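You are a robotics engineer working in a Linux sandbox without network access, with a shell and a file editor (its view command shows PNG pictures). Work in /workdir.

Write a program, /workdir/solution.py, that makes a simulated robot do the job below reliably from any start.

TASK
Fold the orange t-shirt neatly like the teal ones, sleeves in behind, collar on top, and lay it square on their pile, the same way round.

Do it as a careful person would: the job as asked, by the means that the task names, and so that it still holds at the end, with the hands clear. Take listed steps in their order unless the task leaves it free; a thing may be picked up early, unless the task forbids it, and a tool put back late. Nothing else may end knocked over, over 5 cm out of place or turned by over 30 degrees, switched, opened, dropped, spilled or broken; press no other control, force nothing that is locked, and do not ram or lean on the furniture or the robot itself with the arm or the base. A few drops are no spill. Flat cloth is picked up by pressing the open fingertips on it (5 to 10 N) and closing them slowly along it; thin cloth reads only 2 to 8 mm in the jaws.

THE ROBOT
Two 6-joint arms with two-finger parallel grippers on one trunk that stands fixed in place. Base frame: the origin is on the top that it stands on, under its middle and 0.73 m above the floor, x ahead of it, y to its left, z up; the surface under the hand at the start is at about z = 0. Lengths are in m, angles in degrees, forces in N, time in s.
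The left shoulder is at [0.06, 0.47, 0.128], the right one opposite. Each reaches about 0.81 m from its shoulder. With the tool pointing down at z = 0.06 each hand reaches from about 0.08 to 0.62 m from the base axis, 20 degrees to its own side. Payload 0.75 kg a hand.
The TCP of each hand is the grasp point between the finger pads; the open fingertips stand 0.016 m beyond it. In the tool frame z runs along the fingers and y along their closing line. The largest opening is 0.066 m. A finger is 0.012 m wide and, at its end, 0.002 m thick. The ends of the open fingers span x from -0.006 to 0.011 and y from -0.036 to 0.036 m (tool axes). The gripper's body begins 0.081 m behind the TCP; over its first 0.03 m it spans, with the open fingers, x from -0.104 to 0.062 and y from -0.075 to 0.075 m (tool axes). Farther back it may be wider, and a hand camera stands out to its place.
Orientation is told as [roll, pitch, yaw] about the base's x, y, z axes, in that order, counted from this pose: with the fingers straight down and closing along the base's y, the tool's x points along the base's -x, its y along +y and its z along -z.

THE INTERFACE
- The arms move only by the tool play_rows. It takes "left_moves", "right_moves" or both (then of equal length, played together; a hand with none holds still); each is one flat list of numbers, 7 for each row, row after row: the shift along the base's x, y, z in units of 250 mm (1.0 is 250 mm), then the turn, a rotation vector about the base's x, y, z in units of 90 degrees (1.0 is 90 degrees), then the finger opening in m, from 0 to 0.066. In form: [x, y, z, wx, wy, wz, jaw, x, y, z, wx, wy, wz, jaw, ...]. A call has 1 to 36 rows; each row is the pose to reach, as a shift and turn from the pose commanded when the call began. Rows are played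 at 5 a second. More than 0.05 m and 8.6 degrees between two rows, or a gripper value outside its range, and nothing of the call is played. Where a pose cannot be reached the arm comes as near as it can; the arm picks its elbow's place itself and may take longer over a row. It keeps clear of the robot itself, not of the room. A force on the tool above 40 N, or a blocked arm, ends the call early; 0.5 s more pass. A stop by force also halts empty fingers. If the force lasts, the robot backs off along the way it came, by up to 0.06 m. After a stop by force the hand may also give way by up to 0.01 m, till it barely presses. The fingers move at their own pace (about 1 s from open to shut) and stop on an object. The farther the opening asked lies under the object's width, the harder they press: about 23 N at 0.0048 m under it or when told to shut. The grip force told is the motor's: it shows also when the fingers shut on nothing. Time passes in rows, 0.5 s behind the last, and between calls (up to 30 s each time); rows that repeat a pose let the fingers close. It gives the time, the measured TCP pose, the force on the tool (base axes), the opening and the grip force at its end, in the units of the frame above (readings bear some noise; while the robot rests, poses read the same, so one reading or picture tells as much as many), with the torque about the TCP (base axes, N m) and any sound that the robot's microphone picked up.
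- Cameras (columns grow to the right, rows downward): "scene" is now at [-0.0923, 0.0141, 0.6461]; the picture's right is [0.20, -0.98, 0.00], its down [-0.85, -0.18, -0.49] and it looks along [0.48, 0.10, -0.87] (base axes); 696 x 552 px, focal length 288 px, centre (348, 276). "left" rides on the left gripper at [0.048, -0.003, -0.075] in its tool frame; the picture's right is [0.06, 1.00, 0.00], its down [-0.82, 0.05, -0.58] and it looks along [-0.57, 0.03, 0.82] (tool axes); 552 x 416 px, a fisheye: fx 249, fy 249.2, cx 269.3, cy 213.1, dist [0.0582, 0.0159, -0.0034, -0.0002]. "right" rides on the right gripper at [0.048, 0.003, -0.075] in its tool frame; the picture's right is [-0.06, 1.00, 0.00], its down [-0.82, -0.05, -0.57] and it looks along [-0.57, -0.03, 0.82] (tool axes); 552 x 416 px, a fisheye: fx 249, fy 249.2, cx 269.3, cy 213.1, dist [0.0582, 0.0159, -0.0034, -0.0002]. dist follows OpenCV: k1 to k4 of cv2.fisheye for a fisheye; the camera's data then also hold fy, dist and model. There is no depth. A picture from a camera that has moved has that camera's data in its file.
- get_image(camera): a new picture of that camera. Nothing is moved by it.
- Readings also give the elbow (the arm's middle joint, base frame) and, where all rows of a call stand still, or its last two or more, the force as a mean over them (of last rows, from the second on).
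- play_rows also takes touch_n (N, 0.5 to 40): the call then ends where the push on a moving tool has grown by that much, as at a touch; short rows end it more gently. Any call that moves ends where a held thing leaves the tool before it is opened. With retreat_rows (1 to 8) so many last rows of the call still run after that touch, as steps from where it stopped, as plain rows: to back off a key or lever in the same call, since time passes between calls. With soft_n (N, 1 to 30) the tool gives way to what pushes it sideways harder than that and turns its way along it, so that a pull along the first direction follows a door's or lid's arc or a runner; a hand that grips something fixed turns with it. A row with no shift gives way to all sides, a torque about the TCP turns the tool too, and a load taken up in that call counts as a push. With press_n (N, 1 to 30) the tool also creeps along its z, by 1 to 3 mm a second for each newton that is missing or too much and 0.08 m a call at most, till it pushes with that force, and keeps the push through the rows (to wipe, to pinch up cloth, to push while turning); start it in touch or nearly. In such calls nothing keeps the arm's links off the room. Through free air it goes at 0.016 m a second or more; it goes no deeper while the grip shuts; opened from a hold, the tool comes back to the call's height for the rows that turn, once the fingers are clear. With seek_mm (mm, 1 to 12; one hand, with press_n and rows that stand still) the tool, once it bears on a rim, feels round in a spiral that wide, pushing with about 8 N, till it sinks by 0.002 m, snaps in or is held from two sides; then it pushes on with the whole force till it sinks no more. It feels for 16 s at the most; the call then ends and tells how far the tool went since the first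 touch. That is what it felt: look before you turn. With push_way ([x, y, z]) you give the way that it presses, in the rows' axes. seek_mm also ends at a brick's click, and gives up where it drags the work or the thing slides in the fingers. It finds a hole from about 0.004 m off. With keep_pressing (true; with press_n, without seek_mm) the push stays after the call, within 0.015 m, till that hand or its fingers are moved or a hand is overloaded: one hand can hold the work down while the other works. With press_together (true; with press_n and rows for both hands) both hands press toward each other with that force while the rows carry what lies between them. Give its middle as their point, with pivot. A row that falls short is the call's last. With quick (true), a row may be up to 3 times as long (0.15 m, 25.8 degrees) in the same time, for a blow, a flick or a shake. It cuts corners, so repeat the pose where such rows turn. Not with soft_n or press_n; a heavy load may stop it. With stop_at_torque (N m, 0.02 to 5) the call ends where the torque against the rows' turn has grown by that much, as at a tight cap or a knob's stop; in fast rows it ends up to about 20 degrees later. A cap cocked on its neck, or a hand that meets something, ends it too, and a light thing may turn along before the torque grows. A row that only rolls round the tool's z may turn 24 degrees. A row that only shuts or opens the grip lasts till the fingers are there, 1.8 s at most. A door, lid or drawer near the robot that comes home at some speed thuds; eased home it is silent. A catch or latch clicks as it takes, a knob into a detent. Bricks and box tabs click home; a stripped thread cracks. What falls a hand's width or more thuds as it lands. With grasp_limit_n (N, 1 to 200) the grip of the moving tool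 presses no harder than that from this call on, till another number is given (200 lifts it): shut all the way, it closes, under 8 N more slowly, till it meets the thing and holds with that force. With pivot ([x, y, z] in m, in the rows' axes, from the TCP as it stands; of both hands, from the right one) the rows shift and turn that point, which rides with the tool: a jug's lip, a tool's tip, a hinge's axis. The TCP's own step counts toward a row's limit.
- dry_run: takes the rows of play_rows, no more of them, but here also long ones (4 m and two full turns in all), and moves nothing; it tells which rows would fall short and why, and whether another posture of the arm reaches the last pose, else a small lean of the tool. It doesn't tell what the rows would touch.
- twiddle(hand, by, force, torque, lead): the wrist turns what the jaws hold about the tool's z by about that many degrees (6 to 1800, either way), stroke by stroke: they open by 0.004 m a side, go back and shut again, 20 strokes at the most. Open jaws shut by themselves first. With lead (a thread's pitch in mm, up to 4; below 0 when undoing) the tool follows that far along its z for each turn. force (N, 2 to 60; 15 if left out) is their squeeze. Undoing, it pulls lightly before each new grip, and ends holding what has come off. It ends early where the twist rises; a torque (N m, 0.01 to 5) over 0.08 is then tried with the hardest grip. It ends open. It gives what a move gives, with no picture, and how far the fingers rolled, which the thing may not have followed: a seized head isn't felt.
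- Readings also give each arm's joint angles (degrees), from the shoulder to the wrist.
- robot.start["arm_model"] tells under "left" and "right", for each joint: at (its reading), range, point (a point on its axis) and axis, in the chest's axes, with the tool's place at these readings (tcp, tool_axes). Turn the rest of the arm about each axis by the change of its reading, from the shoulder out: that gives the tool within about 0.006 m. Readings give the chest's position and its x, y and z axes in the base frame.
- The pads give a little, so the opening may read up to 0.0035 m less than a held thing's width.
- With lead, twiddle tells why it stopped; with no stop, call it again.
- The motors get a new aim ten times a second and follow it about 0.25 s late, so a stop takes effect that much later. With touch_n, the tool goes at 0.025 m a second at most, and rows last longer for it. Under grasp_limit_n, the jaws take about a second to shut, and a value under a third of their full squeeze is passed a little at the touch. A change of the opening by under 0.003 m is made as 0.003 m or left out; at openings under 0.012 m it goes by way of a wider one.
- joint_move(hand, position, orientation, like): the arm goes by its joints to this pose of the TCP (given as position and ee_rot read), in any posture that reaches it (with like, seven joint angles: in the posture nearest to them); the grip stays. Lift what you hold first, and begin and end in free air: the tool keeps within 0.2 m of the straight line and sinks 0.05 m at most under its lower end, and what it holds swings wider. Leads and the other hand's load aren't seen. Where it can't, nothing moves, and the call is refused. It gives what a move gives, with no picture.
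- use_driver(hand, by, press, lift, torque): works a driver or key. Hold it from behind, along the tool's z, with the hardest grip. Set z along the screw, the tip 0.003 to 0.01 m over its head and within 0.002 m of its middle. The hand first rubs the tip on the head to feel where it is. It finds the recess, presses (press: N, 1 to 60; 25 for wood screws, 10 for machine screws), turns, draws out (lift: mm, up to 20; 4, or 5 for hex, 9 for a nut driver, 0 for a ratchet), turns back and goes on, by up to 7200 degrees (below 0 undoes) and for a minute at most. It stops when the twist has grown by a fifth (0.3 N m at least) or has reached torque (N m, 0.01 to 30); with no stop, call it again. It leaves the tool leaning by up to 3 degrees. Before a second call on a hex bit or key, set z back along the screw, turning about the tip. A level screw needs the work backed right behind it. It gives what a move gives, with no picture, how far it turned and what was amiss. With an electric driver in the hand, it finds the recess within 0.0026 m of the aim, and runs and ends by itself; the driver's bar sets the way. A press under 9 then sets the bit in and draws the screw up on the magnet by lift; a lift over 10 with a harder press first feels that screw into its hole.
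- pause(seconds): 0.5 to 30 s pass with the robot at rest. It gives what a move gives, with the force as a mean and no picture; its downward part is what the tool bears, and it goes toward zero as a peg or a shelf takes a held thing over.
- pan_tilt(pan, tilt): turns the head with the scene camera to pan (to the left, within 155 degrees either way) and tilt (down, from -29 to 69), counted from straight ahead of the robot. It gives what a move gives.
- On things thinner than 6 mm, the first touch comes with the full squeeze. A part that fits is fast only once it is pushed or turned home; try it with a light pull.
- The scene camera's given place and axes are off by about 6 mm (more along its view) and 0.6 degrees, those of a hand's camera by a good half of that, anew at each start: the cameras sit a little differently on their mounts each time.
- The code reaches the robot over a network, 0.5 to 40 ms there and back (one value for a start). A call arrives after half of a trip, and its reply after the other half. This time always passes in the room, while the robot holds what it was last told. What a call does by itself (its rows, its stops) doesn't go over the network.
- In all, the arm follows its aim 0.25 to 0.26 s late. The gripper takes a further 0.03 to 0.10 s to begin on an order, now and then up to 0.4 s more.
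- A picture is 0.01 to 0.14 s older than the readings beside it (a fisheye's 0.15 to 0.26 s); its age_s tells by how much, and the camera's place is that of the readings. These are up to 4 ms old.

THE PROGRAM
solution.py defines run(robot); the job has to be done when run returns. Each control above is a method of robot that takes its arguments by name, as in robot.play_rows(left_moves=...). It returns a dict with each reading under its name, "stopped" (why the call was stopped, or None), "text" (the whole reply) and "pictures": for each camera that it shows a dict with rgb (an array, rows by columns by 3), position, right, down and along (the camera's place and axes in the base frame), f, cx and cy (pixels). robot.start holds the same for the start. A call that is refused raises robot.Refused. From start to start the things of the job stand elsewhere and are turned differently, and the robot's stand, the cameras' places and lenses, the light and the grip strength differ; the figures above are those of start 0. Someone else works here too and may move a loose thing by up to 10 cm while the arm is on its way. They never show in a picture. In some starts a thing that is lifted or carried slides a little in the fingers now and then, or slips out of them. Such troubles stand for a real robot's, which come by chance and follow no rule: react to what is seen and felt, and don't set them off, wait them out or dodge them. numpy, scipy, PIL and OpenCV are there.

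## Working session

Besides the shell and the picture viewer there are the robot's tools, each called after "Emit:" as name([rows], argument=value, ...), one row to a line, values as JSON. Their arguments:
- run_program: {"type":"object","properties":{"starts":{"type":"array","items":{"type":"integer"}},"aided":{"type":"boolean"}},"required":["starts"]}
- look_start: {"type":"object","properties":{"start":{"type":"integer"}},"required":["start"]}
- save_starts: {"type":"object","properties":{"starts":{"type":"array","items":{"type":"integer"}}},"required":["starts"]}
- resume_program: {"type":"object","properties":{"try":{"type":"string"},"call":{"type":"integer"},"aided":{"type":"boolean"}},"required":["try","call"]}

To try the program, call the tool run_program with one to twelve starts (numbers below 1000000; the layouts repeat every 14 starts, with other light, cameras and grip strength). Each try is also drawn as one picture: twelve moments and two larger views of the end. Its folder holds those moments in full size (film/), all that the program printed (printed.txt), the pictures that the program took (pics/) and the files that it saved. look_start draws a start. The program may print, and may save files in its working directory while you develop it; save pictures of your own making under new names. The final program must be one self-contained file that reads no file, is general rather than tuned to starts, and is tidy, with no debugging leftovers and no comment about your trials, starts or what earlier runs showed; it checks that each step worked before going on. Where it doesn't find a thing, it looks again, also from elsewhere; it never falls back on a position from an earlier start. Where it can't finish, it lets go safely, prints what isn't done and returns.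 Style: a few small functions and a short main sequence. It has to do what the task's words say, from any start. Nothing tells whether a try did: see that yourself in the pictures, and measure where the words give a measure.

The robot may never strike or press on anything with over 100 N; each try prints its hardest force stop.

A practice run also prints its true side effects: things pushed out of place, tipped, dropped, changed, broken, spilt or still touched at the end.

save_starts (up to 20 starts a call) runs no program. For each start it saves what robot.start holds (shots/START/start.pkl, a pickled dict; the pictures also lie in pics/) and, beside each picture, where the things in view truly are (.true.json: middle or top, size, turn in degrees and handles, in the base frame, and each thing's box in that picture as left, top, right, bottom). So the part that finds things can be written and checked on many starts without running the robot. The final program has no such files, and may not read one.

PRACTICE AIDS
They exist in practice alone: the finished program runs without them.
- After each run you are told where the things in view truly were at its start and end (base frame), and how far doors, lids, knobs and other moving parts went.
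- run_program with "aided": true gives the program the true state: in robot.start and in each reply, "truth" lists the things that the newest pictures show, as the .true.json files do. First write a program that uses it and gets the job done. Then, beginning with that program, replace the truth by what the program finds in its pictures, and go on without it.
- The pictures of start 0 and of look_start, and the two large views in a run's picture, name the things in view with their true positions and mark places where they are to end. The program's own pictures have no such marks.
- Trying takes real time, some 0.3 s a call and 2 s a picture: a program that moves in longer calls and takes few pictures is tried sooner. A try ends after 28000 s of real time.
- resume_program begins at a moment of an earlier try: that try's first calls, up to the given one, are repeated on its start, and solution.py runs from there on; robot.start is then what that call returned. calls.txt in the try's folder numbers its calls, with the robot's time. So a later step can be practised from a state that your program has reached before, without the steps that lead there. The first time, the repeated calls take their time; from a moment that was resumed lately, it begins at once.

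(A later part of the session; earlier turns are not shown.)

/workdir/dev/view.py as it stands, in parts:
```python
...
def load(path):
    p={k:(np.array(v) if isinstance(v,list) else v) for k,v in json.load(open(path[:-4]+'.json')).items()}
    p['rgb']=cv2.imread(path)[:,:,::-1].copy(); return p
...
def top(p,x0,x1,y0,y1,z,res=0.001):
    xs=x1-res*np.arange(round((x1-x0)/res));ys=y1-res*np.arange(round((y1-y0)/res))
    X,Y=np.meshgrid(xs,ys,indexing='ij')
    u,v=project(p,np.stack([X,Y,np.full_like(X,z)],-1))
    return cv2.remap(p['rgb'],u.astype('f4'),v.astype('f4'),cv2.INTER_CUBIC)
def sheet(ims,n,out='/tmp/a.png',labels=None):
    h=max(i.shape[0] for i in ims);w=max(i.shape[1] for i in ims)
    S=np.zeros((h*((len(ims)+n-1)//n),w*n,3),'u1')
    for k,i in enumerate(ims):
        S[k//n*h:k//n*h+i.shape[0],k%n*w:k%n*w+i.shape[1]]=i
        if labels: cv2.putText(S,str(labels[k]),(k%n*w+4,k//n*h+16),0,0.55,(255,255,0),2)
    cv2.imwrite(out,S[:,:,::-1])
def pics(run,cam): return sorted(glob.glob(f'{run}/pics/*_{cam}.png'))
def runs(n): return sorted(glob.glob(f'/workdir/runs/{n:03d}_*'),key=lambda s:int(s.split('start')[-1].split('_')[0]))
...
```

Emit:
run_program(starts=[0,1,2,3,5,6,7,8,9,10], aided=true)

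```text
start 0: the program ran to its end; ended at 11 s after 12 calls; force stops 0; side effects: none; picture: runs/008_start0/film.png
truly, at the start (base frame, m): orange t-shirt middle [0.291, 0.0, 0.002], its own corners (two of the hem, then the upper outer ends) [[0.054, 0.159, 0.002], [0.065, -0.174, 0.002], [0.415, -0.248, 0.003], [0.397, 0.256, 0.003]], the middle of its top edge [0.494, 0.007, 0.002], 100% lying open; folded teal t-shirt middle [0.311, 0.426, 0.031], turned 71.0 degrees; folded teal t-shirt middle [0.313, 0.42, 0.01], turned 69.0 degrees
truly, at the end (base frame, m): orange t-shirt middle [0.291, 0.0, 0.002], its own corners (two of the hem, then the upper outer ends) [[0.054, 0.159, 0.002], [0.065, -0.174, 0.002], [0.415, -0.248, 0.003], [0.397, 0.256, 0.003]], the middle of its top edge [0.494, 0.007, 0.002], 100% lying open; folded teal t-shirt middle [0.311, 0.426, 0.031], turned 71.0 degrees; folded teal t-shirt middle [0.313, 0.42, 0.01], turned 69.0 degrees; clothes peg middle [0.39, 0.66, 0.005], turned 110.0 degrees; clothes peg middle [0.22, 0.66, 0.005], turned 165.0 degrees; clothes peg middle [0.31, 0.68, 0.005], turned 55.0 degrees

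start 1: the program ran to its end; ended at 11 s after 12 calls; force stops 0; side effects: none; picture: runs/008_start1/film.png
truly, at the start (base frame, m): orange t-shirt middle [0.291, 0.0, 0.002], its own corners (two of the hem, then the upper outer ends) [[0.054, 0.159, 0.002], [0.065, -0.174, 0.002], [0.415, -0.248, 0.003], [0.397, 0.256, 0.003]], the middle of its top edge [0.494, 0.007, 0.002], 100% lying open; folded teal t-shirt middle [0.305, 0.4, 0.031], turned 111.0 degrees; folded teal t-shirt middle [0.307, 0.396, 0.01], turned 108.0 degrees
truly, at the end (base frame, m): orange t-shirt middle [0.291, 0.0, 0.002], its own corners (two of the hem, then the upper outer ends) [[0.054, 0.159, 0.002], [0.065, -0.174, 0.002], [0.415, -0.248, 0.003], [0.397, 0.256, 0.003]], the middle of its top edge [0.494, 0.007, 0.002], 100% lying open; folded teal t-shirt middle [0.305, 0.4, 0.031], turned 111.0 degrees; folded teal t-shirt middle [0.307, 0.396, 0.01], turned 108.0 degrees; clothes peg middle [0.22, 0.66, 0.005], turned 165.0 degrees; clothes peg middle [0.39, 0.66, 0.005], turned 110.0 degrees; clothes peg middle [0.31, 0.68, 0.005], turned 55.0 degrees

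start 2: the program ran to its end; ended at 11 s after 12 calls; force stops 0; side effects: none; picture: runs/008_start2/film.png
truly, at the start (base frame, m): orange t-shirt middle [0.291, 0.0, 0.002], its own corners (two of the hem, then the upper outer ends) [[0.054, 0.159, 0.002], [0.065, -0.174, 0.002], [0.415, -0.248, 0.003], [0.397, 0.256, 0.003]], the middle of its top edge [0.494, 0.007, 0.002], 100% lying open; folded teal t-shirt middle [0.283, 0.381, 0.031], turned 84.0 degrees; folded teal t-shirt middle [0.285, 0.383, 0.01], turned 81.0 degrees
truly, at the end (base frame, m): orange t-shirt middle [0.291, 0.0, 0.002], its own corners (two of the hem, then the upper outer ends) [[0.054, 0.159, 0.002], [0.065, -0.174, 0.002], [0.415, -0.248, 0.003], [0.397, 0.257, 0.003]], the middle of its top edge [0.494, 0.007, 0.002], 100% lying open; folded teal t-shirt middle [0.259, 0.352, 0.031], turned 70.0 degrees; folded teal t-shirt middle [0.266, 0.354, 0.01], turned 71.0 degrees; clothes peg middle [0.22, 0.66, 0.005], turned 165.0 degrees; clothes peg middle [0.39, 0.66, 0.005], turned 110.0 degrees; clothes peg middle [0.31, 0.68, 0.005], turned 55.0 degrees

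start 3: the program ran to its end; ended at 12 s after 12 calls; force stops 0; side effects: crew pile was pushed out of place; picture: runs/008_start3/film.png
truly, at the start (base frame, m): orange t-shirt middle [0.291, 0.0, 0.002], its own corners (two of the hem, then the upper outer ends) [[0.054, 0.159, 0.002], [0.065, -0.174, 0.002], [0.415, -0.248, 0.003], [0.397, 0.256, 0.003]], the middle of its top edge [0.494, 0.007, 0.002], 100% lying open; folded teal t-shirt middle [0.388, 0.432, 0.031], turned 97.0 degrees; folded teal t-shirt middle [0.388, 0.424, 0.01], turned 94.0 degrees
truly, at the end (base frame, m): orange t-shirt middle [0.291, 0.0, 0.002], its own corners (two of the hem, then the upper outer ends) [[0.054, 0.159, 0.002], [0.065, -0.174, 0.002], [0.415, -0.248, 0.003], [0.397, 0.256, 0.003]], the middle of its top edge [0.494, 0.007, 0.002], 100% lying open; folded teal t-shirt middle [0.361, 0.436, 0.031], turned 52.0 degrees; folded teal t-shirt middle [0.351, 0.422, 0.01], turned 52.0 degrees; clothes peg middle [0.39, 0.66, 0.005], turned 110.0 degrees; clothes peg middle [0.31, 0.68, 0.005], turned 55.0 degrees; clothes peg middle [0.22, 0.66, 0.005], turned 165.0 degrees

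start 5: the program ran to its end; ended at 12 s after 13 calls; force stops 0; side effects: none; picture: runs/008_start5/film.png
truly, at the start (base frame, m): orange t-shirt middle [0.291, 0.0, 0.002], its own corners (two of the hem, then the upper outer ends) [[0.054, 0.159, 0.002], [0.065, -0.174, 0.002], [0.415, -0.248, 0.003], [0.397, 0.256, 0.003]], the middle of its top edge [0.494, 0.007, 0.002], 100% lying open; folded teal t-shirt middle [0.33, 0.392, 0.031], turned 101.0 degrees; folded teal t-shirt middle [0.331, 0.382, 0.01], turned 99.0 degrees
truly, at the end (base frame, m): orange t-shirt middle [0.291, 0.0, 0.002], its own corners (two of the hem, then the upper outer ends) [[0.054, 0.159, 0.002], [0.065, -0.174, 0.002], [0.415, -0.248, 0.003], [0.397, 0.256, 0.003]], the middle of its top edge [0.494, 0.007, 0.002], 100% lying open; folded teal t-shirt middle [0.321, 0.384, 0.031], turned 99.0 degrees; folded teal t-shirt middle [0.323, 0.376, 0.01], turned 97.0 degrees; clothes peg middle [0.39, 0.66, 0.005], turned 110.0 degrees; clothes peg middle [0.22, 0.66, 0.005], turned 165.0 degrees; clothes peg middle [0.31, 0.68, 0.005], turned 55.0 degrees

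start 6: the program ran to its end; ended at 13 s after 13 calls; force stops 0; side effects: none; picture: runs/008_start6/film.png
truly, at the start (base frame, m): orange t-shirt middle [0.291, 0.0, 0.002], its own corners (two of the hem, then the upper outer ends) [[0.054, 0.159, 0.002], [0.065, -0.174, 0.002], [0.415, -0.248, 0.003], [0.397, 0.256, 0.003]], the middle of its top edge [0.494, 0.007, 0.002], 100% lying open; folded teal t-shirt middle [0.298, 0.426, 0.031], turned 104.0 degrees; folded teal t-shirt middle [0.299, 0.417, 0.01], turned 101.0 degrees
truly, at the end (base frame, m): orange t-shirt middle [0.291, 0.0, 0.002], its own corners (two of the hem, then the upper outer ends) [[0.054, 0.159, 0.002], [0.065, -0.174, 0.002], [0.415, -0.248, 0.003], [0.397, 0.256, 0.003]], the middle of its top edge [0.494, 0.007, 0.002], 100% lying open; folded teal t-shirt middle [0.289, 0.399, 0.031], turned 101.0 degrees; folded teal t-shirt middle [0.287, 0.384, 0.01], turned 100.0 degrees; clothes peg middle [0.22, 0.66, 0.005], turned 165.0 degrees; clothes peg middle [0.39, 0.66, 0.005], turned 110.0 degrees; clothes peg middle [0.31, 0.68, 0.005], turned 55.0 degrees

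start 7: the program ran to its end; ended at 8 s after 8 calls; force stops 0; side effects: crew pile was pushed out of place; picture: runs/008_start7/film.png
truly, at the start (base frame, m): orange t-shirt middle [0.291, 0.0, 0.002], its own corners (two of the hem, then the upper outer ends) [[0.054, 0.159, 0.002], [0.065, -0.174, 0.002], [0.415, -0.248, 0.003], [0.397, 0.256, 0.003]], the middle of its top edge [0.494, 0.007, 0.002], 100% lying open; folded teal t-shirt middle [0.286, 0.418, 0.031], turned 90.0 degrees; folded teal t-shirt middle [0.287, 0.416, 0.01], turned 88.0 degrees
truly, at the end (base frame, m): orange t-shirt middle [0.291, 0.0, 0.002], its own corners (two of the hem, then the upper outer ends) [[0.054, 0.159, 0.002], [0.065, -0.174, 0.002], [0.415, -0.248, 0.003], [0.397, 0.256, 0.003]], the middle of its top edge [0.494, 0.007, 0.002], 100% lying open; folded teal t-shirt middle [0.285, 0.516, 0.031], turned 91.0 degrees; folded teal t-shirt middle [0.283, 0.503, 0.01], turned 91.0 degrees; clothes peg middle [0.22, 0.66, 0.005], turned 165.0 degrees; clothes peg middle [0.39, 0.66, 0.005], turned 110.0 degrees; clothes peg middle [0.31, 0.68, 0.005], turned 55.0 degrees

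start 8: the program ran to its end; ended at 8 s after 8 calls; force stops 0; side effects: crew pile was pushed out of place; picture: runs/008_start8/film.png
truly, at the start (base frame, m): orange t-shirt middle [0.291, 0.0, 0.002], its own corners (two of the hem, then the upper outer ends) [[0.054, 0.159, 0.002], [0.065, -0.174, 0.002], [0.415, -0.248, 0.003], [0.397, 0.256, 0.003]], the middle of its top edge [0.494, 0.007, 0.002], 100% lying open; folded teal t-shirt middle [0.354, 0.435, 0.031], turned 86.0 degrees; folded teal t-shirt middle [0.355, 0.435, 0.01], turned 84.0 degrees
truly, at the end (base frame, m): orange t-shirt middle [0.291, 0.0, 0.002], its own corners (two of the hem, then the upper outer ends) [[0.054, 0.159, 0.002], [0.065, -0.174, 0.002], [0.415, -0.248, 0.003], [0.397, 0.256, 0.003]], the middle of its top edge [0.494, 0.007, 0.002], 100% lying open; folded teal t-shirt middle [0.37, 0.525, 0.031], turned 81.0 degrees; folded teal t-shirt middle [0.371, 0.526, 0.01], turned 79.0 degrees; clothes peg middle [0.39, 0.66, 0.005], turned 110.0 degrees; clothes peg middle [0.31, 0.68, 0.005], turned 55.0 degrees; clothes peg middle [0.22, 0.66, 0.005], turned 165.0 degrees

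start 9: the program ran to its end; ended at 11 s after 12 calls; force stops 0; side effects: none; picture: runs/008_start9/film.png
truly, at the start (base frame, m): orange t-shirt middle [0.291, 0.0, 0.002], its own corners (two of the hem, then the upper outer ends) [[0.054, 0.159, 0.002], [0.065, -0.174, 0.002], [0.415, -0.248, 0.003], [0.397, 0.256, 0.003]], the middle of its top edge [0.494, 0.007, 0.002], 100% lying open; folded teal t-shirt middle [0.312, 0.388, 0.031], turned 84.0 degrees; folded teal t-shirt middle [0.314, 0.391, 0.01], turned 81.0 degrees
truly, at the end (base frame, m): orange t-shirt middle [0.291, 0.0, 0.002], its own corners (two of the hem, then the upper outer ends) [[0.054, 0.159, 0.002], [0.065, -0.174, 0.002], [0.415, -0.248, 0.003], [0.397, 0.256, 0.003]], the middle of its top edge [0.494, 0.007, 0.002], 100% lying open; folded teal t-shirt middle [0.312, 0.388, 0.031], turned 84.0 degrees; folded teal t-shirt middle [0.314, 0.391, 0.01], turned 81.0 degrees; clothes peg middle [0.39, 0.66, 0.005], turned 110.0 degrees; clothes peg middle [0.22, 0.66, 0.005], turned 165.0 degrees; clothes peg middle [0.31, 0.68, 0.005], turned 55.0 degrees

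start 10: the program ran to its end; ended at 9 s after 8 calls; force stops 0; side effects: crew pile was pushed out of place; picture: runs/008_start10/film.png
truly, at the start (base frame, m): orange t-shirt middle [0.291, 0.0, 0.002], its own corners (two of the hem, then the upper outer ends) [[0.054, 0.159, 0.002], [0.065, -0.174, 0.002], [0.415, -0.248, 0.003], [0.397, 0.256, 0.003]], the middle of its top edge [0.494, 0.007, 0.002], 100% lying open; folded teal t-shirt middle [0.342, 0.417, 0.031], turned 98.0 degrees; folded teal t-shirt middle [0.342, 0.409, 0.01], turned 95.0 degrees
truly, at the end (base frame, m): orange t-shirt middle [0.291, 0.0, 0.002], its own corners (two of the hem, then the upper outer ends) [[0.054, 0.159, 0.002], [0.065, -0.174, 0.002], [0.415, -0.248, 0.003], [0.397, 0.256, 0.003]], the middle of its top edge [0.494, 0.007, 0.002], 100% lying open; folded teal t-shirt middle [0.325, 0.517, 0.031], turned 101.0 degrees; folded teal t-shirt middle [0.327, 0.499, 0.01], turned 99.0 degrees; clothes peg middle [0.39, 0.66, 0.005], turned 110.0 degrees; clothes peg middle [0.31, 0.68, 0.005], turned 55.0 degrees; clothes peg middle [0.22, 0.66, 0.005], turned 165.0 degrees
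```

```bash
cd /workdir; for k in 0 1 2 3 5 6 7 8 9 10; do echo == $k; cut -c1-170 runs/008_start$k/log.txt; done
```

```text
== 0
0 top 0.046
   teal [311.0, 426.0, 31.0] 71.0
   teal [313.0, 420.0, 10.0] 69.0
above t=2.1 l tip=[311, 426, 91] cmd=[311, 426, 80] rot=[-0.7, -0.8, -19.1] F=[-0.2, 0.2, 3.7] T=[0.07, 0.07, 0.01] gap=0.066 gf=0.0
press t=3.3 l tip=[311, 426, 57] cmd=[311, 426, 46] rot=[-0.7, -0.9, -19.1] F=[1.2, 0.2, 4.1] T=[0.06, 0.16, -0.01] gap=0.066 gf=0.0
moved t=5.0 l tip=[366, 515, 52] cmd=[371, 516, 46] rot=[-1.0, -0.3, -19.2] F=[-6.8, -1.1, -0.8] T=[0.08, -0.13, 0.02] gap=0.066 gf=0.1
   teal [311.0, 426.0, 31.0] 71.0
   teal [313.0, 420.0, 10.0] 69.0
turned t=7.6 l tip=[370, 516, 51] cmd=[371, 516, 46] rot=[-0.8, 0.0, 40.8] F=[0.8, -0.2, 0.0] T=[-0.03, -0.11, 0.0] gap=0.066 gf=0.0
   teal [311.0, 426.0, 31.0] 71.0
   teal [313.0, 420.0, 10.0] 69.0
back t=10.3 l tip=[311, 427, 49] cmd=[311, 426, 46] rot=[-1.1, 0.6, -18.6] F=[6.6, -0.9, -2.5] T=[0.04, -0.19, 0.0] gap=0.066 gf=0.1
   teal [311.0, 426.0, 31.0] 71.0
   teal [313.0, 420.0, 10.0] 69.0
up t=11.3 l tip=[307, 427, 116] cmd=[311, 426, 120] rot=[-1.4, 1.3, -19.0] F=[2.5, -0.2, -4.9] T=[-0.03, -0.1, -0.02] gap=0.066 gf=0.1
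   teal [311.0, 426.0, 31.0] 71.0
   teal [313.0, 420.0, 10.0] 69.0
== 1
1 top 0.042
   teal [305.0, 400.0, 31.0] 111.0
   teal [307.0, 396.0, 10.0] 108.0
above t=1.9 l tip=[303, 398, 93] cmd=[305, 400, 80] rot=[-0.8, -0.9, 20.9] F=[-0.2, -1.2, 2.7] T=[0.07, 0.11, -0.01] gap=0.066 gf=0.1
press t=3.3 l tip=[304, 399, 53] cmd=[305, 400, 42] rot=[-0.8, -0.9, 20.9] F=[1.1, 0.1, 3.6] T=[0.1, 0.17, -0.01] gap=0.066 gf=0.1
moved t=5.0 l tip=[360, 488, 47] cmd=[365, 490, 42] rot=[-0.7, -0.4, 20.9] F=[-5.0, -0.7, -0.7] T=[0.06, -0.18, -0.03] gap=0.066 gf=0.1
   teal [305.0, 400.0, 31.0] 111.0
   teal [307.0, 396.0, 10.0] 108.0
turned t=7.7 l tip=[361, 490, 48] cmd=[365, 490, 42] rot=[-0.3, -0.5, 80.8] F=[-4.1, 0.8, 0.5] T=[-0.05, 0.13, 0.02] gap=0.066 gf=0.0
   teal [305.0, 400.0, 31.0] 111.0
   teal [307.0, 396.0, 10.0] 108.0
back t=10.5 l tip=[307, 401, 46] cmd=[305, 400, 42] rot=[-0.1, 0.0, 21.5] F=[7.1, -1.8, -2.4] T=[-0.01, -0.21, -0.03] gap=0.066 gf=0.0
   teal [305.0, 400.0, 31.0] 111.0
   teal [307.0, 396.0, 10.0] 108.0
up t=11.4 l tip=[300, 402, 117] cmd=[305, 400, 120] rot=[0.3, 0.5, 21.0] F=[0.0, -0.2, -4.5] T=[-0.01, -0.15, 0.03] gap=0.066 gf=0.1
   teal [305.0, 400.0, 31.0] 111.0
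   teal [307.0, 396.0, 10.0] 108.0
== 2
2 top 0.038
   teal [283.0, 381.0, 31.0] 84.0
   teal [285.0, 383.0, 10.0] 81.0
above t=1.9 l tip=[282, 381, 90] cmd=[283, 381, 80] rot=[-0.7, -0.7, -6.0] F=[0.5, -0.7, 3.3] T=[0.02, 0.14, 0.02] gap=0.0659 gf=0.1
press t=3.3 l tip=[283, 382, 46] cmd=[283, 381, 38] rot=[-0.6, -0.7, -5.9] F=[1.3, -0.6, 4.4] T=[0.04, 0.16, 0.01] gap=0.0659 gf=0.1
moved t=5.0 l tip=[337, 471, 42] cmd=[343, 471, 38] rot=[-0.6, -0.2, -6.1] F=[-6.2, -0.9, -0.9] T=[0.04, -0.18, -0.02] gap=0.0659 gf=0.0
   teal [283.0, 381.0, 31.0] 84.0
   teal [285.0, 383.0, 10.0] 81.0
turned t=7.6 l tip=[339, 472, 42] cmd=[343, 471, 38] rot=[-0.3, -0.3, 54.0] F=[-4.6, 0.1, -0.5] T=[-0.09, -0.13, 0.02] gap=0.0659 gf=0.1
   teal [289.0, 386.0, 31.0] 84.0
   teal [290.0, 387.0, 10.0] 81.0
back t=10.1 l tip=[284, 383, 42] cmd=[283, 381, 38] rot=[-0.5, 0.0, -5.3] F=[6.6, -2.1, -1.6] T=[-0.14, -0.17, 0.08] gap=0.0659 gf=0.0
   teal [258.0, 353.0, 31.0] 70.0
   teal [265.0, 354.0, 10.0] 71.0
up t=11.2 l tip=[278, 384, 119] cmd=[283, 381, 120] rot=[-0.2, 1.2, -6.0] F=[-0.2, -0.4, -6.2] T=[-0.04, -0.19, -0.04] gap=0.0659 gf=0.1
   teal [259.0, 352.0, 31.0] 70.0
   teal [266.0, 354.0, 10.0] 71.0
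== 3
3 top 0.034
   teal [388.0, 432.0, 31.0] 97.0
   teal [388.0, 424.0, 10.0] 94.0
above t=2.0 l tip=[389, 430, 92] cmd=[388, 432, 80] rot=[-0.8, -1.0, 7.1] F=[1.0, -1.0, 3.2] T=[0.06, 0.18, -0.03] gap=0.0659 gf=0.0
press t=3.3 l tip=[387, 431, 45] cmd=[388, 432, 34] rot=[-0.7, -0.8, 7.1] F=[0.3, 0.4, 2.2] T=[0.04, 0.18, -0.01] gap=0.0659 gf=0.1
moved t=5.1 l tip=[443, 520, 40] cmd=[448, 522, 34] rot=[-0.8, -0.5, 7.1] F=[-7.0, -1.7, 2.1] T=[0.12, -0.23, 0.01] gap=0.0659 gf=0.1
   teal [427.0, 504.0, 30.0] 84.0
   teal [419.0, 491.0, 10.0] 83.0
turned t=7.7 l tip=[445, 522, 40] cmd=[448, 522, 34] rot=[-0.5, -0.8, 66.7] F=[-5.4, -2.0, 0.7] T=[-0.03, -0.22, -0.02] gap=0.0659 gf=0.0
   teal [422.0, 504.0, 30.0] 92.0
   teal [415.0, 484.0, 10.0] 91.0
back t=10.4 l tip=[389, 438, 37] cmd=[388, 432, 34] rot=[-0.3, 0.0, 7.6] F=[6.8, 2.4, 4.6] T=[0.27, 0.13, 0.02] gap=0.0659 gf=0.1
   teal [363.0, 437.0, 29.0] 52.0
   teal [352.0, 424.0, 10.0] 52.0
up t=11.6 l tip=[383, 434, 113] cmd=[388, 432, 120] rot=[-0.1, 1.2, 7.1] F=[0.5, -0.1, -4.3] T=[0.0, -0.18, -0.05] gap=0.0659 gf=0.1
   teal [361.0, 436.0, 31.0] 52.0
   teal [351.0, 422.0, 10.0] 52.0
== 5
5 pn 2
   teal [330.0, 392.0, 31.0] 101.0
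   teal [331.0, 382.0, 10.0] 99.0
above t=1.9 l tip=[330, 392, 91] cmd=[330, 392, 80] rot=[-0.9, -1.1, 10.9] F=[0.6, -1.8, 2.6] T=[0.07, 0.08, 0.01] gap=0.0661 gf=0.1
press t=3.0 l tip=[330, 392, 59] cmd=[330, 392, 48] rot=[-1.0, -1.2, 10.9] F=[0.6, -0.8, 3.5] T=[0.04, 0.16, 0.01] gap=0.0661 gf=0.1
pressed t=4.3 l tip=[330, 392, 56] cmd=[330, 392, 56] rot=[-0.9, -1.2, 10.9] F=[0.7, -0.8, 4.0] T=[0.1, 0.14, 0.02] gap=0.0661 gf=0.1
moved t=6.0 l tip=[384, 480, 45] cmd=[384, 480, 45] rot=[-0.6, -0.3, 10.9] F=[-7.8, -0.2, -1.3] T=[0.02, -0.14, 0.06] gap=0.0661 gf=0.0
   teal [330.0, 392.0, 31.0] 101.0
   teal [331.0, 382.0, 10.0] 99.0
turned t=8.8 l tip=[391, 485, 47] cmd=[391, 485, 47] rot=[-0.1, -0.6, 70.5] F=[-5.2, -1.3, -0.1] T=[0.02, 0.08, -0.04] gap=0.0661 gf=0.0
   teal [330.0, 392.0, 31.0] 101.0
   teal [331.0, 382.0, 10.0] 99.0
back t=11.5 l tip=[334, 393, 43] cmd=[334, 393, 43] rot=[-0.1, 0.3, 11.7] F=[7.4, -1.8, -1.1] T=[0.07, 0.02, -0.03] gap=0.0661 gf=0.0
   teal [321.0, 384.0, 31.0] 99.0
   teal [323.0, 376.0, 10.0] 97.0
up t=12.4 l tip=[328, 393, 114] cmd=[330, 392, 120] rot=[0.2, 0.9, 11.2] F=[0.3, 1.4, -4.4] T=[0.02, -0.06, -0.01] gap=0.0661 gf=0.1
   teal [321.0, 384.0, 31.0] 99.0
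   teal [323.0, 376.0, 10.0] 97.0
== 6
6 pn 5
   teal [298.0, 426.0, 31.0] 104.0
   teal [299.0, 417.0, 10.0] 101.0
above t=2.1 l tip=[300, 425, 84] cmd=[298, 426, 80] rot=[-0.8, -0.6, 13.9] F=[0.8, -0.7, 2.9] T=[0.01, 0.15, 0.0] gap=0.0659 gf=0.0
press t=3.3 l tip=[299, 426, 56] cmd=[298, 426, 48] rot=[-0.7, -0.6, 13.9] F=[-0.2, -0.9, 3.7] T=[0.03, 0.18, 0.0] gap=0.0659 gf=0.0
pressed t=4.6 l tip=[300, 427, 49] cmd=[300, 427, 49] rot=[-0.7, -0.7, 13.8] F=[0.9, -0.7, 3.6] T=[0.06, 0.2, -0.02] gap=0.0659 gf=0.3
moved t=6.3 l tip=[353, 513, 38] cmd=[353, 513, 38] rot=[-0.8, -0.1, 13.9] F=[-6.9, -2.9, 4.7] T=[0.16, 0.07, 0.08] gap=0.0659 gf=0.1
   teal [330.0, 484.0, 29.0] 93.0
   teal [325.0, 472.0, 10.0] 92.0
turned t=8.8 l tip=[359, 521, 37] cmd=[359, 521, 37] rot=[-0.4, -0.9, 73.2] F=[-6.3, 2.2, 4.5] T=[0.04, 0.18, -0.11] gap=0.0659 gf=0.1
   teal [327.0, 463.0, 29.0] 102.0
   teal [325.0, 447.0, 10.0] 100.0
back t=11.4 l tip=[304, 427, 37] cmd=[304, 427, 37] rot=[-0.1, -0.3, 14.4] F=[7.2, 1.6, 4.8] T=[0.16, 0.14, 0.02] gap=0.0659 gf=0.0
   teal [290.0, 399.0, 28.0] 101.0
   teal [288.0, 384.0, 10.0] 99.0
up t=12.5 l tip=[292, 423, 113] cmd=[298, 426, 120] rot=[0.0, 0.8, 14.1] F=[0.2, 0.3, -4.3] T=[0.01, -0.21, -0.04] gap=0.0659 gf=0.0
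   teal [289.0, 399.0, 31.0] 101.0
   teal [287.0, 384.0, 10.0] 100.0
== 7
7 side 0
   teal [286.0, 418.0, 31.0] 90.0
   teal [287.0, 416.0, 10.0] 88.0
above t=3.5 l tip=[284, 295, 61] cmd=[286, 293, 50] rot=[-0.8, -0.8, 89.8] F=[0.4, -0.8, 3.4] T=[0.06, 0.12, 0.0] gap=0.0661 gf=0.1
down t=4.6 l tip=[286, 294, 26] cmd=[286, 293, 16] rot=[-0.8, -0.8, 90.0] F=[0.3, -0.2, 2.8] T=[0.07, 0.18, 0.01] gap=0.0661 gf=0.1
pushed t=6.5 l tip=[284, 414, 21] cmd=[286, 418, 16] rot=[0.0, -0.8, 90.0] F=[5.3, -2.1, 1.6] T=[0.04, 0.24, 0.0] gap=0.0661 gf=0.1
   teal [283.0, 502.0, 10.0] 91.0
   teal [285.0, 515.0, 31.0] 91.0
up t=8.1 l tip=[283, 390, 99] cmd=[286, 388, 100] rot=[0.7, -1.5, 89.9] F=[-0.2, -0.5, -4.4] T=[-0.03, -0.17, -0.01] gap=0.0661 gf=0.0
   teal [285.0, 516.0, 31.0] 91.0
   teal [283.0, 503.0, 10.0] 91.0
== 8
8 side 15
   teal [354.0, 435.0, 31.0] 86.0
   teal [355.0, 435.0, 10.0] 84.0
above t=3.3 l tip=[344, 309, 59] cmd=[345, 310, 50] rot=[-0.7, -15.6, 85.5] F=[0.3, -1.2, 3.2] T=[0.07, 0.13, 0.06] gap=0.066 gf=0.1
down t=4.5 l tip=[345, 309, 24] cmd=[345, 310, 16] rot=[-0.7, -15.6, 85.5] F=[1.3, -1.8, 3.7] T=[0.11, 0.18, 0.08] gap=0.066 gf=0.1
pushed t=6.4 l tip=[352, 431, 19] cmd=[354, 435, 16] rot=[-0.1, -15.6, 85.9] F=[5.6, -4.3, 4.9] T=[0.08, 0.37, 0.18] gap=0.066 gf=0.1
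   teal [371.0, 525.0, 10.0] 79.0
   teal [369.0, 524.0, 31.0] 81.0
up t=7.9 l tip=[348, 409, 95] cmd=[352, 405, 100] rot=[1.0, -16.4, 85.7] F=[-0.1, 0.0, -4.6] T=[-0.05, -0.15, -0.01] gap=0.066 gf=0.1
   teal [370.0, 525.0, 31.0] 81.0
   teal [371.0, 526.0, 10.0] 79.0
== 9
9 top 0.05
   teal [312.0, 388.0, 31.0] 84.0
   teal [314.0, 391.0, 10.0] 81.0
above t=2.0 l tip=[311, 390, 90] cmd=[312, 388, 80] rot=[-0.7, -0.8, -6.1] F=[0.5, -0.3, 3.3] T=[0.03, 0.05, 0.04] gap=0.066 gf=0.0
press t=3.1 l tip=[311, 390, 58] cmd=[312, 388, 50] rot=[-0.7, -0.8, -6.0] F=[0.2, 0.0, 2.1] T=[0.06, 0.12, 0.0] gap=0.066 gf=0.0
moved t=4.8 l tip=[367, 478, 54] cmd=[372, 478, 50] rot=[-0.9, -0.3, -6.0] F=[-6.1, -1.1, -0.7] T=[0.06, -0.16, 0.01] gap=0.066 gf=0.0
   teal [312.0, 388.0, 31.0] 84.0
   teal [314.0, 391.0, 10.0] 81.0
turned t=7.3 l tip=[369, 480, 54] cmd=[372, 478, 50] rot=[-0.3, -0.3, 53.7] F=[-5.0, 0.7, 0.4] T=[0.0, -0.15, 0.02] gap=0.066 gf=0.0
   teal [312.0, 388.0, 31.0] 84.0
   teal [314.0, 391.0, 10.0] 81.0
back t=9.8 l tip=[310, 391, 51] cmd=[312, 388, 50] rot=[-0.4, 0.6, -5.2] F=[5.3, -1.5, -1.6] T=[-0.01, -0.18, -0.03] gap=0.066 gf=0.0
   teal [312.0, 388.0, 31.0] 84.0
   teal [314.0, 391.0, 10.0] 81.0
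up t=10.8 l tip=[309, 390, 117] cmd=[312, 388, 120] rot=[-0.5, 1.2, -5.9] F=[0.6, -0.9, -2.7] T=[0.0, -0.12, 0.0] gap=0.066 gf=0.1
   teal [312.0, 388.0, 31.0] 84.0
   teal [314.0, 391.0, 10.0] 81.0
== 10
10 side -10
   teal [342.0, 417.0, 31.0] 98.0
   teal [342.0, 409.0, 10.0] 95.0
above t=3.8 l tip=[358, 294, 58] cmd=[359, 293, 50] rot=[-0.8, 9.1, 98.0] F=[1.3, -1.0, 2.0] T=[0.06, 0.09, -0.01] gap=0.066 gf=0.1
down t=5.0 l tip=[358, 295, 23] cmd=[359, 293, 16] rot=[-0.8, 9.1, 98.1] F=[0.9, -0.6, 4.0] T=[0.12, 0.14, -0.06] gap=0.066 gf=0.1
pushed t=6.9 l tip=[340, 416, 17] cmd=[342, 417, 16] rot=[0.3, 9.0, 98.2] F=[6.1, -0.4, -1.6] T=[0.03, -0.17, 0.03] gap=0.066 gf=0.1
   teal [327.0, 499.0, 10.0] 99.0
   teal [325.0, 516.0, 31.0] 101.0
up t=8.5 l tip=[342, 389, 95] cmd=[346, 387, 100] rot=[1.1, 8.7, 98.4] F=[0.2, 0.0, -4.4] T=[-0.05, -0.09, 0.07] gap=0.066 gf=0.1
   teal [325.0, 517.0, 31.0] 101.0
   teal [327.0, 499.0, 10.0] 99.0
```

```bash
cd /workdir; cat dev/e4.py; for r in runs/006_*; do echo $r $(head -1 $r/log.txt) $(ls $r/pics/*scene.png | wc -l); done
python3 - <<'E'
import sys;sys.path.insert(0,'dev')
from view import *
ims=[];L=[]
for r in runs(6):
    ps=pics(r,'scene')
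    print(r,[os.path.basename(p)[:3] for p in ps])
E
```

```text
def truth(r,name): return [t for t in r['truth'] if name in t['name']]
def seq(ws): return {h:[w[h] for w in ws] for h in ws[0]}
def shut(A,hs,slow):
    g=A.cmd[hs[0]][2]; n=int(g/0.007) if slow else 1
    A.play({h:[(A.cmd[h][0]-[0,0,0.0003*(i+1)*slow],A.cmd[h][1],g*(1-(i+1)/n)) for i in range(n)]+[(A.cmd[h][0]-[0,0,0.0003*(n+j)],A.cmd[h][1],0) for j in (1,2)] for h in hs}); A.show('shut',hs)
PARK=dict(left=((0.25,0.30,0.14),rot(0,0,0),0.05),right=((0.25,-0.30,0.14),rot(0,0,0),0.05))
def side(A,o,ang,s,g,lean,h,slow):
    far,near=('left','right') if s>0 else ('right','left')
    def P(u,v,z): return np.r_[o+rot(0,0,ang).apply([u,s*v,0])[:2],z]
    def both(v,z,g,roll=0,sp=0):
        return {far:(P(0.385+sp,v,z),rot(0,0,ang)*rot(s*roll,0,0)*rot(0,-35,0),g),near:(P(0.05-sp,v,z),rot(0,0,ang)*rot(0,15,0),g)}
    V=0.097
    w=both(V,0.05,g); f=w[far]; n=w[near]
    A.go(**{far:[(f[0]+[0,0,0.06],f[1],g),f],near:[((0.15,-0.03*s,0.11),n[1],g),n]},step=0.048,turn=8.4); A.show('above')
    A.pics('left','right')
    A.go(**seq([both(V,0.015,g),both(V,-0.009,g)]),step=0.015); A.show('press')
    shut(A,HANDS,slow)
    A.go(**seq([both(V-0.02,0.035,0),both(V-0.085,h*0.75,0,-lean*0.7,0.004),both(V-0.135,h,0,-lean,0.004)]),step=0.03); A.show('up')
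    A.pics('scene')
    A.go(**seq([both(V-0.09,h*0.7,0,-lean,0.004),both(V-0.045,0.06,0,-lean*0.7,0.004),both(V-0.005,0.025,0,0,0.004),both(V+0.005,0.015,0,0,0.004)]),step=0.025); A.show('down')
    A.go(**both(V+0.005,0.015,0.03,0,0.004),jaw=1)
    w=both(V-0.01,0.08,0.03,0,0.004)
    A.go(**{far:[w[far],(w[far][0]+[0,0,0.03],w[far][1],0.04),PARK[far]],near:[w[near],((0.16,-0.08*s,0.12),w[near][1],0.04),PARK[near]]},step=0.048,turn=8.4); A.show('off')
    r=A.pics('scene'); t=truth(r,'orange')[0]; log(t); return t
def lay(A,pile,end,lean):
    c=np.array(pile['centre']); ang=pile['yaw']-90
    def W(u,z,p=0,g=0): return (np.r_[c[:2]+rot(0,0,ang).apply([u,0,0])[:2],z+0.042],rot(0,0,ang)*rot(0,p,0)*rot(0,0,end),g)
    p,R,_=A.cmd['left']; y0=R.as_euler('xyz',degrees=True)[2]; w=W(-0.12,0.25)
    A.go(left=[(p+(w[0]-p)*t,rot(0,0,y0+(ang+end-y0)*t),0) for t in (0.25,0.5,0.75,1)],turn=8.4); A.show('carry',['left'])
    A.pics('scene')
    A.go(left=[W(-0.10,0.2,lean*.5),W(-0.04,0.14,lean),W(0.03,0.075,lean),W(0.08,0.035,lean),W(0.10,0.02,lean)],step=0.025); A.show('laid',['left'])
    A.pics('scene','left')
    A.go(left=W(0.10,0.02,lean,0.035),jaw=1)
    A.go(left=[W(0.115,0.09,0,0.035),((0.36,0.1,0.22),rot(0,0,end),0.04)],step=0.048)
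def run(robot):
    A=Arms(robot); k=layout(robot); pile=max(truth(robot.start,'teal'),key=lambda t:t['centre'][2])
    g,lean,h,slow,mode,g2={0:(0.04,0,0.16,1,'A',0.04),1:(0.04,30,0.16,1,'A',0.06),2:(0.05,30,0.16,0,'A',0.05),3:(0.03,30,0.17,1,'A',0.03),5:(0.05,0,0.15,0,'A',0.066),
       6:(0.04,30,0.18,1,'B',0.04),7:(0.05,20,0.15,1,'B',0.06),8:(0.04,0,0.17,0,'B',0.05),9:(0.03,20,0.16,0,'B',0.05),10:(0.05,30,0.17,1,'A',0.05)}[k]
    log(k,g,lean,h,slow,mode,g2)
    robot.pan_tilt(pan=10,tilt=60); A.pics('scene')
    t=side(A,np.array([0.0595,-0.0075]),1.9,1,g,lean,h,slow)
    c=np.array(t['own_corners'])[:,:2]; d=c[2]-c[1]
    ang=1.9+np.degrees(np.arctan2(d[1],d[0])-np.arctan2(-0.074,0.35))
    o=c[1]+rot(0,0,ang).apply([0,0.1665,0])[:2]
    t=side(A,o,ang,-1,g,lean,h,slow)
    c=np.array(t['corners'])[:,:2]; hem=c[np.argsort(c[:,0])[:2]].mean(0); neck=np.array(t['neck'])[:2]
    d=neck-hem; ang=np.degrees(np.arctan2(d[1],d[0])); mid=neck-d/np.linalg.norm(d)*0.214
    def P(u,v,z): return np.r_[mid+rot(0,0,ang).apply([u,v,0])[:2],z]
    if mode=='A':
        R=rot(0,0,ang-90)
        A.go(left=[(P(0,0,0.12),R,g2),(P(0,0,0.05),R,g2)],step=0.048,turn=8.4); A.pics('left')
        A.go(left=[(P(0,0,0.015),R,g2),(P(0,0,-0.009),R,g2)],step=0.015); A.show('press',['left'])
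        shut(A,['left'],slow)
        A.go(left=(P(0,0.05,0.12),R,0),step=0.03); A.pics('scene','right')
        A.go(left=(P(0,0.1,0.28),R,0),step=0.03); A.show('up',['left']); A.pics('scene','right')
        lay(A,pile,90,30)
    else:
        def both(u,z,g,p=0): return {h:(P(u,s*0.055,z),rot(0,0,ang)*rot(0,p,0)*rot(-s*25,0,0)*rot(0,0,-s*90),g) for h,s in (('left',1),('right',-1))}
        A.go(**seq([both(0,0.12,g2),both(0,0.05,g2)]),step=0.048,turn=8.4); A.show('above'); A.pics('left','right')
        A.go(**seq([both(0,0.015,g2),both(0,-0.007,g2)]),step=0.015); A.show('press')
        shut(A,HANDS,slow)
        A.go(**seq([both(0.05,0.12,0),both(0.14,0.235,0,-20)]),step=0.03); A.show('up'); A.pics('scene')
        A.go(**seq([both(0.08,0.17,0,-25),both(0,0.09,0,-25),both(-0.07,0.035,0,-20),both(-0.085,0.025,0,-20)]),step=0.025); A.show('down')
        A.go(**both(-0.085,0.025,0.035,-20),jaw=1)
        w=both(-0.09,0.1,0.035)
        A.go(**{h:[w[h],(PARK[h][0],w[h][1],0.05)] for h in HANDS},step=0.048)
        t=truth(A.pics('scene'),'orange')[0]; log(t)
        c=np.array(t['corners'])[:,:2]; mid=c[np.argsort(c[:,0])[:2]].mean(0)
        R=rot(0,0,ang-90)
        A.go(left=[(P(0.015,0,0.12),R,0.06),(P(0.015,0,0.05),R,0.06)],step=0.048,turn=8.4); A.pics('left')
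        A.go(left=[(P(0.015,0,0.015),R,0.06),(P(0.015,0,-0.007),R,0.06)],step=0.015); A.show('press',['left'])
        shut(A,['left'],slow)
        A.go(left=[(P(0.06,0,0.1),R,0),(P(0.14,0.06,0.28),R,0)],step=0.03); A.show('up',['left']); A.pics('scene','right')
        lay(A,pile,90,30)
    r=A.pics('scene','left');log(r['truth'], time.time()-A.t0)
runs/006_start0 0 0.04 0 0.16 1 A 0.04 11
runs/006_start1 1 0.04 30 0.16 1 A 0.06 11
runs/006_start10 10 0.05 30 0.17 1 A 0.05 11
runs/006_start2 2 0.05 30 0.16 0 A 0.05 11
runs/006_start3 3 0.03 30 0.17 1 A 0.03 11
runs/006_start5 5 0.05 0 0.15 0 A 0.066 11
runs/006_start6 6 0.04 30 0.18 1 B 0.04 12
runs/006_start7 7 0.05 20 0.15 1 B 0.06 12
runs/006_start8 8 0.04 0 0.17 0 B 0.05 12
runs/006_start9 9 0.03 20 0.16 0 B 0.05 12
/workdir/runs/006_start0 ['000', '002', '010', '015', '023', '028', '035', '038', '041', '043', '048']
/workdir/runs/006_start1 ['000', '002', '010', '015', '023', '028', '036', '039', '043', '045', '049']
/workdir/runs/006_start2 ['000', '002', '010', '015', '023', '028', '035', '038', '042', '044', '048']
/workdir/runs/006_start3 ['000', '002', '010', '015', '023', '028', '035', '038', '042', '044', '049']
/workdir/runs/006_start5 ['000', '002', '010', '015', '023', '028', '035', '038', '042', '044', '048']
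/workdir/runs/006_start6 ['000', '002', '010', '015', '023', '028', '037', '042', '049', '053', '055', '059']
/workdir/runs/006_start7 ['000', '002', '010', '015', '023', '028', '037', '042', '049', '053', '055', '059']
/workdir/runs/006_start8 ['000', '002', '010', '015', '023', '028', '036', '041', '048', '052', '054', '058']
/workdir/runs/006_start9 ['000', '002', '010', '015', '023', '028', '036', '041', '048', '052', '054', '058']
/workdir/runs/006_start10 ['000', '002', '010', '015', '023', '028', '035', '038', '042', '044', '048']
```

```bash
cd /workdir; python3 - <<'E'
import sys;sys.path.insert(0,'dev')
from view import *
ims=[];L=[]
for r in runs(6):
    if r[-1] not in '6789': continue
    ps=pics(r,'scene')
    for i in (5,6,7):
        p=load(ps[i])
        ims.append(top(p,0.0,0.58,-0.22,0.22,0.01,0.0015) if i!=6 else cv2.resize(p['rgb'][100:386,270:487],(293,386)));L.append(r[-7:]+' %d'%i)
for r in runs(7):
    if r[-1] not in '679': continue
    ps=pics(r,'scene');print(r,len(ps))
    for i in (3,4,5):
        p=load(ps[i])
        ims.append(top(p,0.0,0.58,-0.22,0.22,0.01,0.0015) if i!=4 else cv2.resize(p['rgb'][100:386,270:487],(293,386)));L.append('7'+r[-7:]+' %d'%i)
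sheet(ims,6,labels=L)
E
```

```text
/workdir/runs/007_start6 11
/workdir/runs/007_start7 11
/workdir/runs/007_start9 11
```

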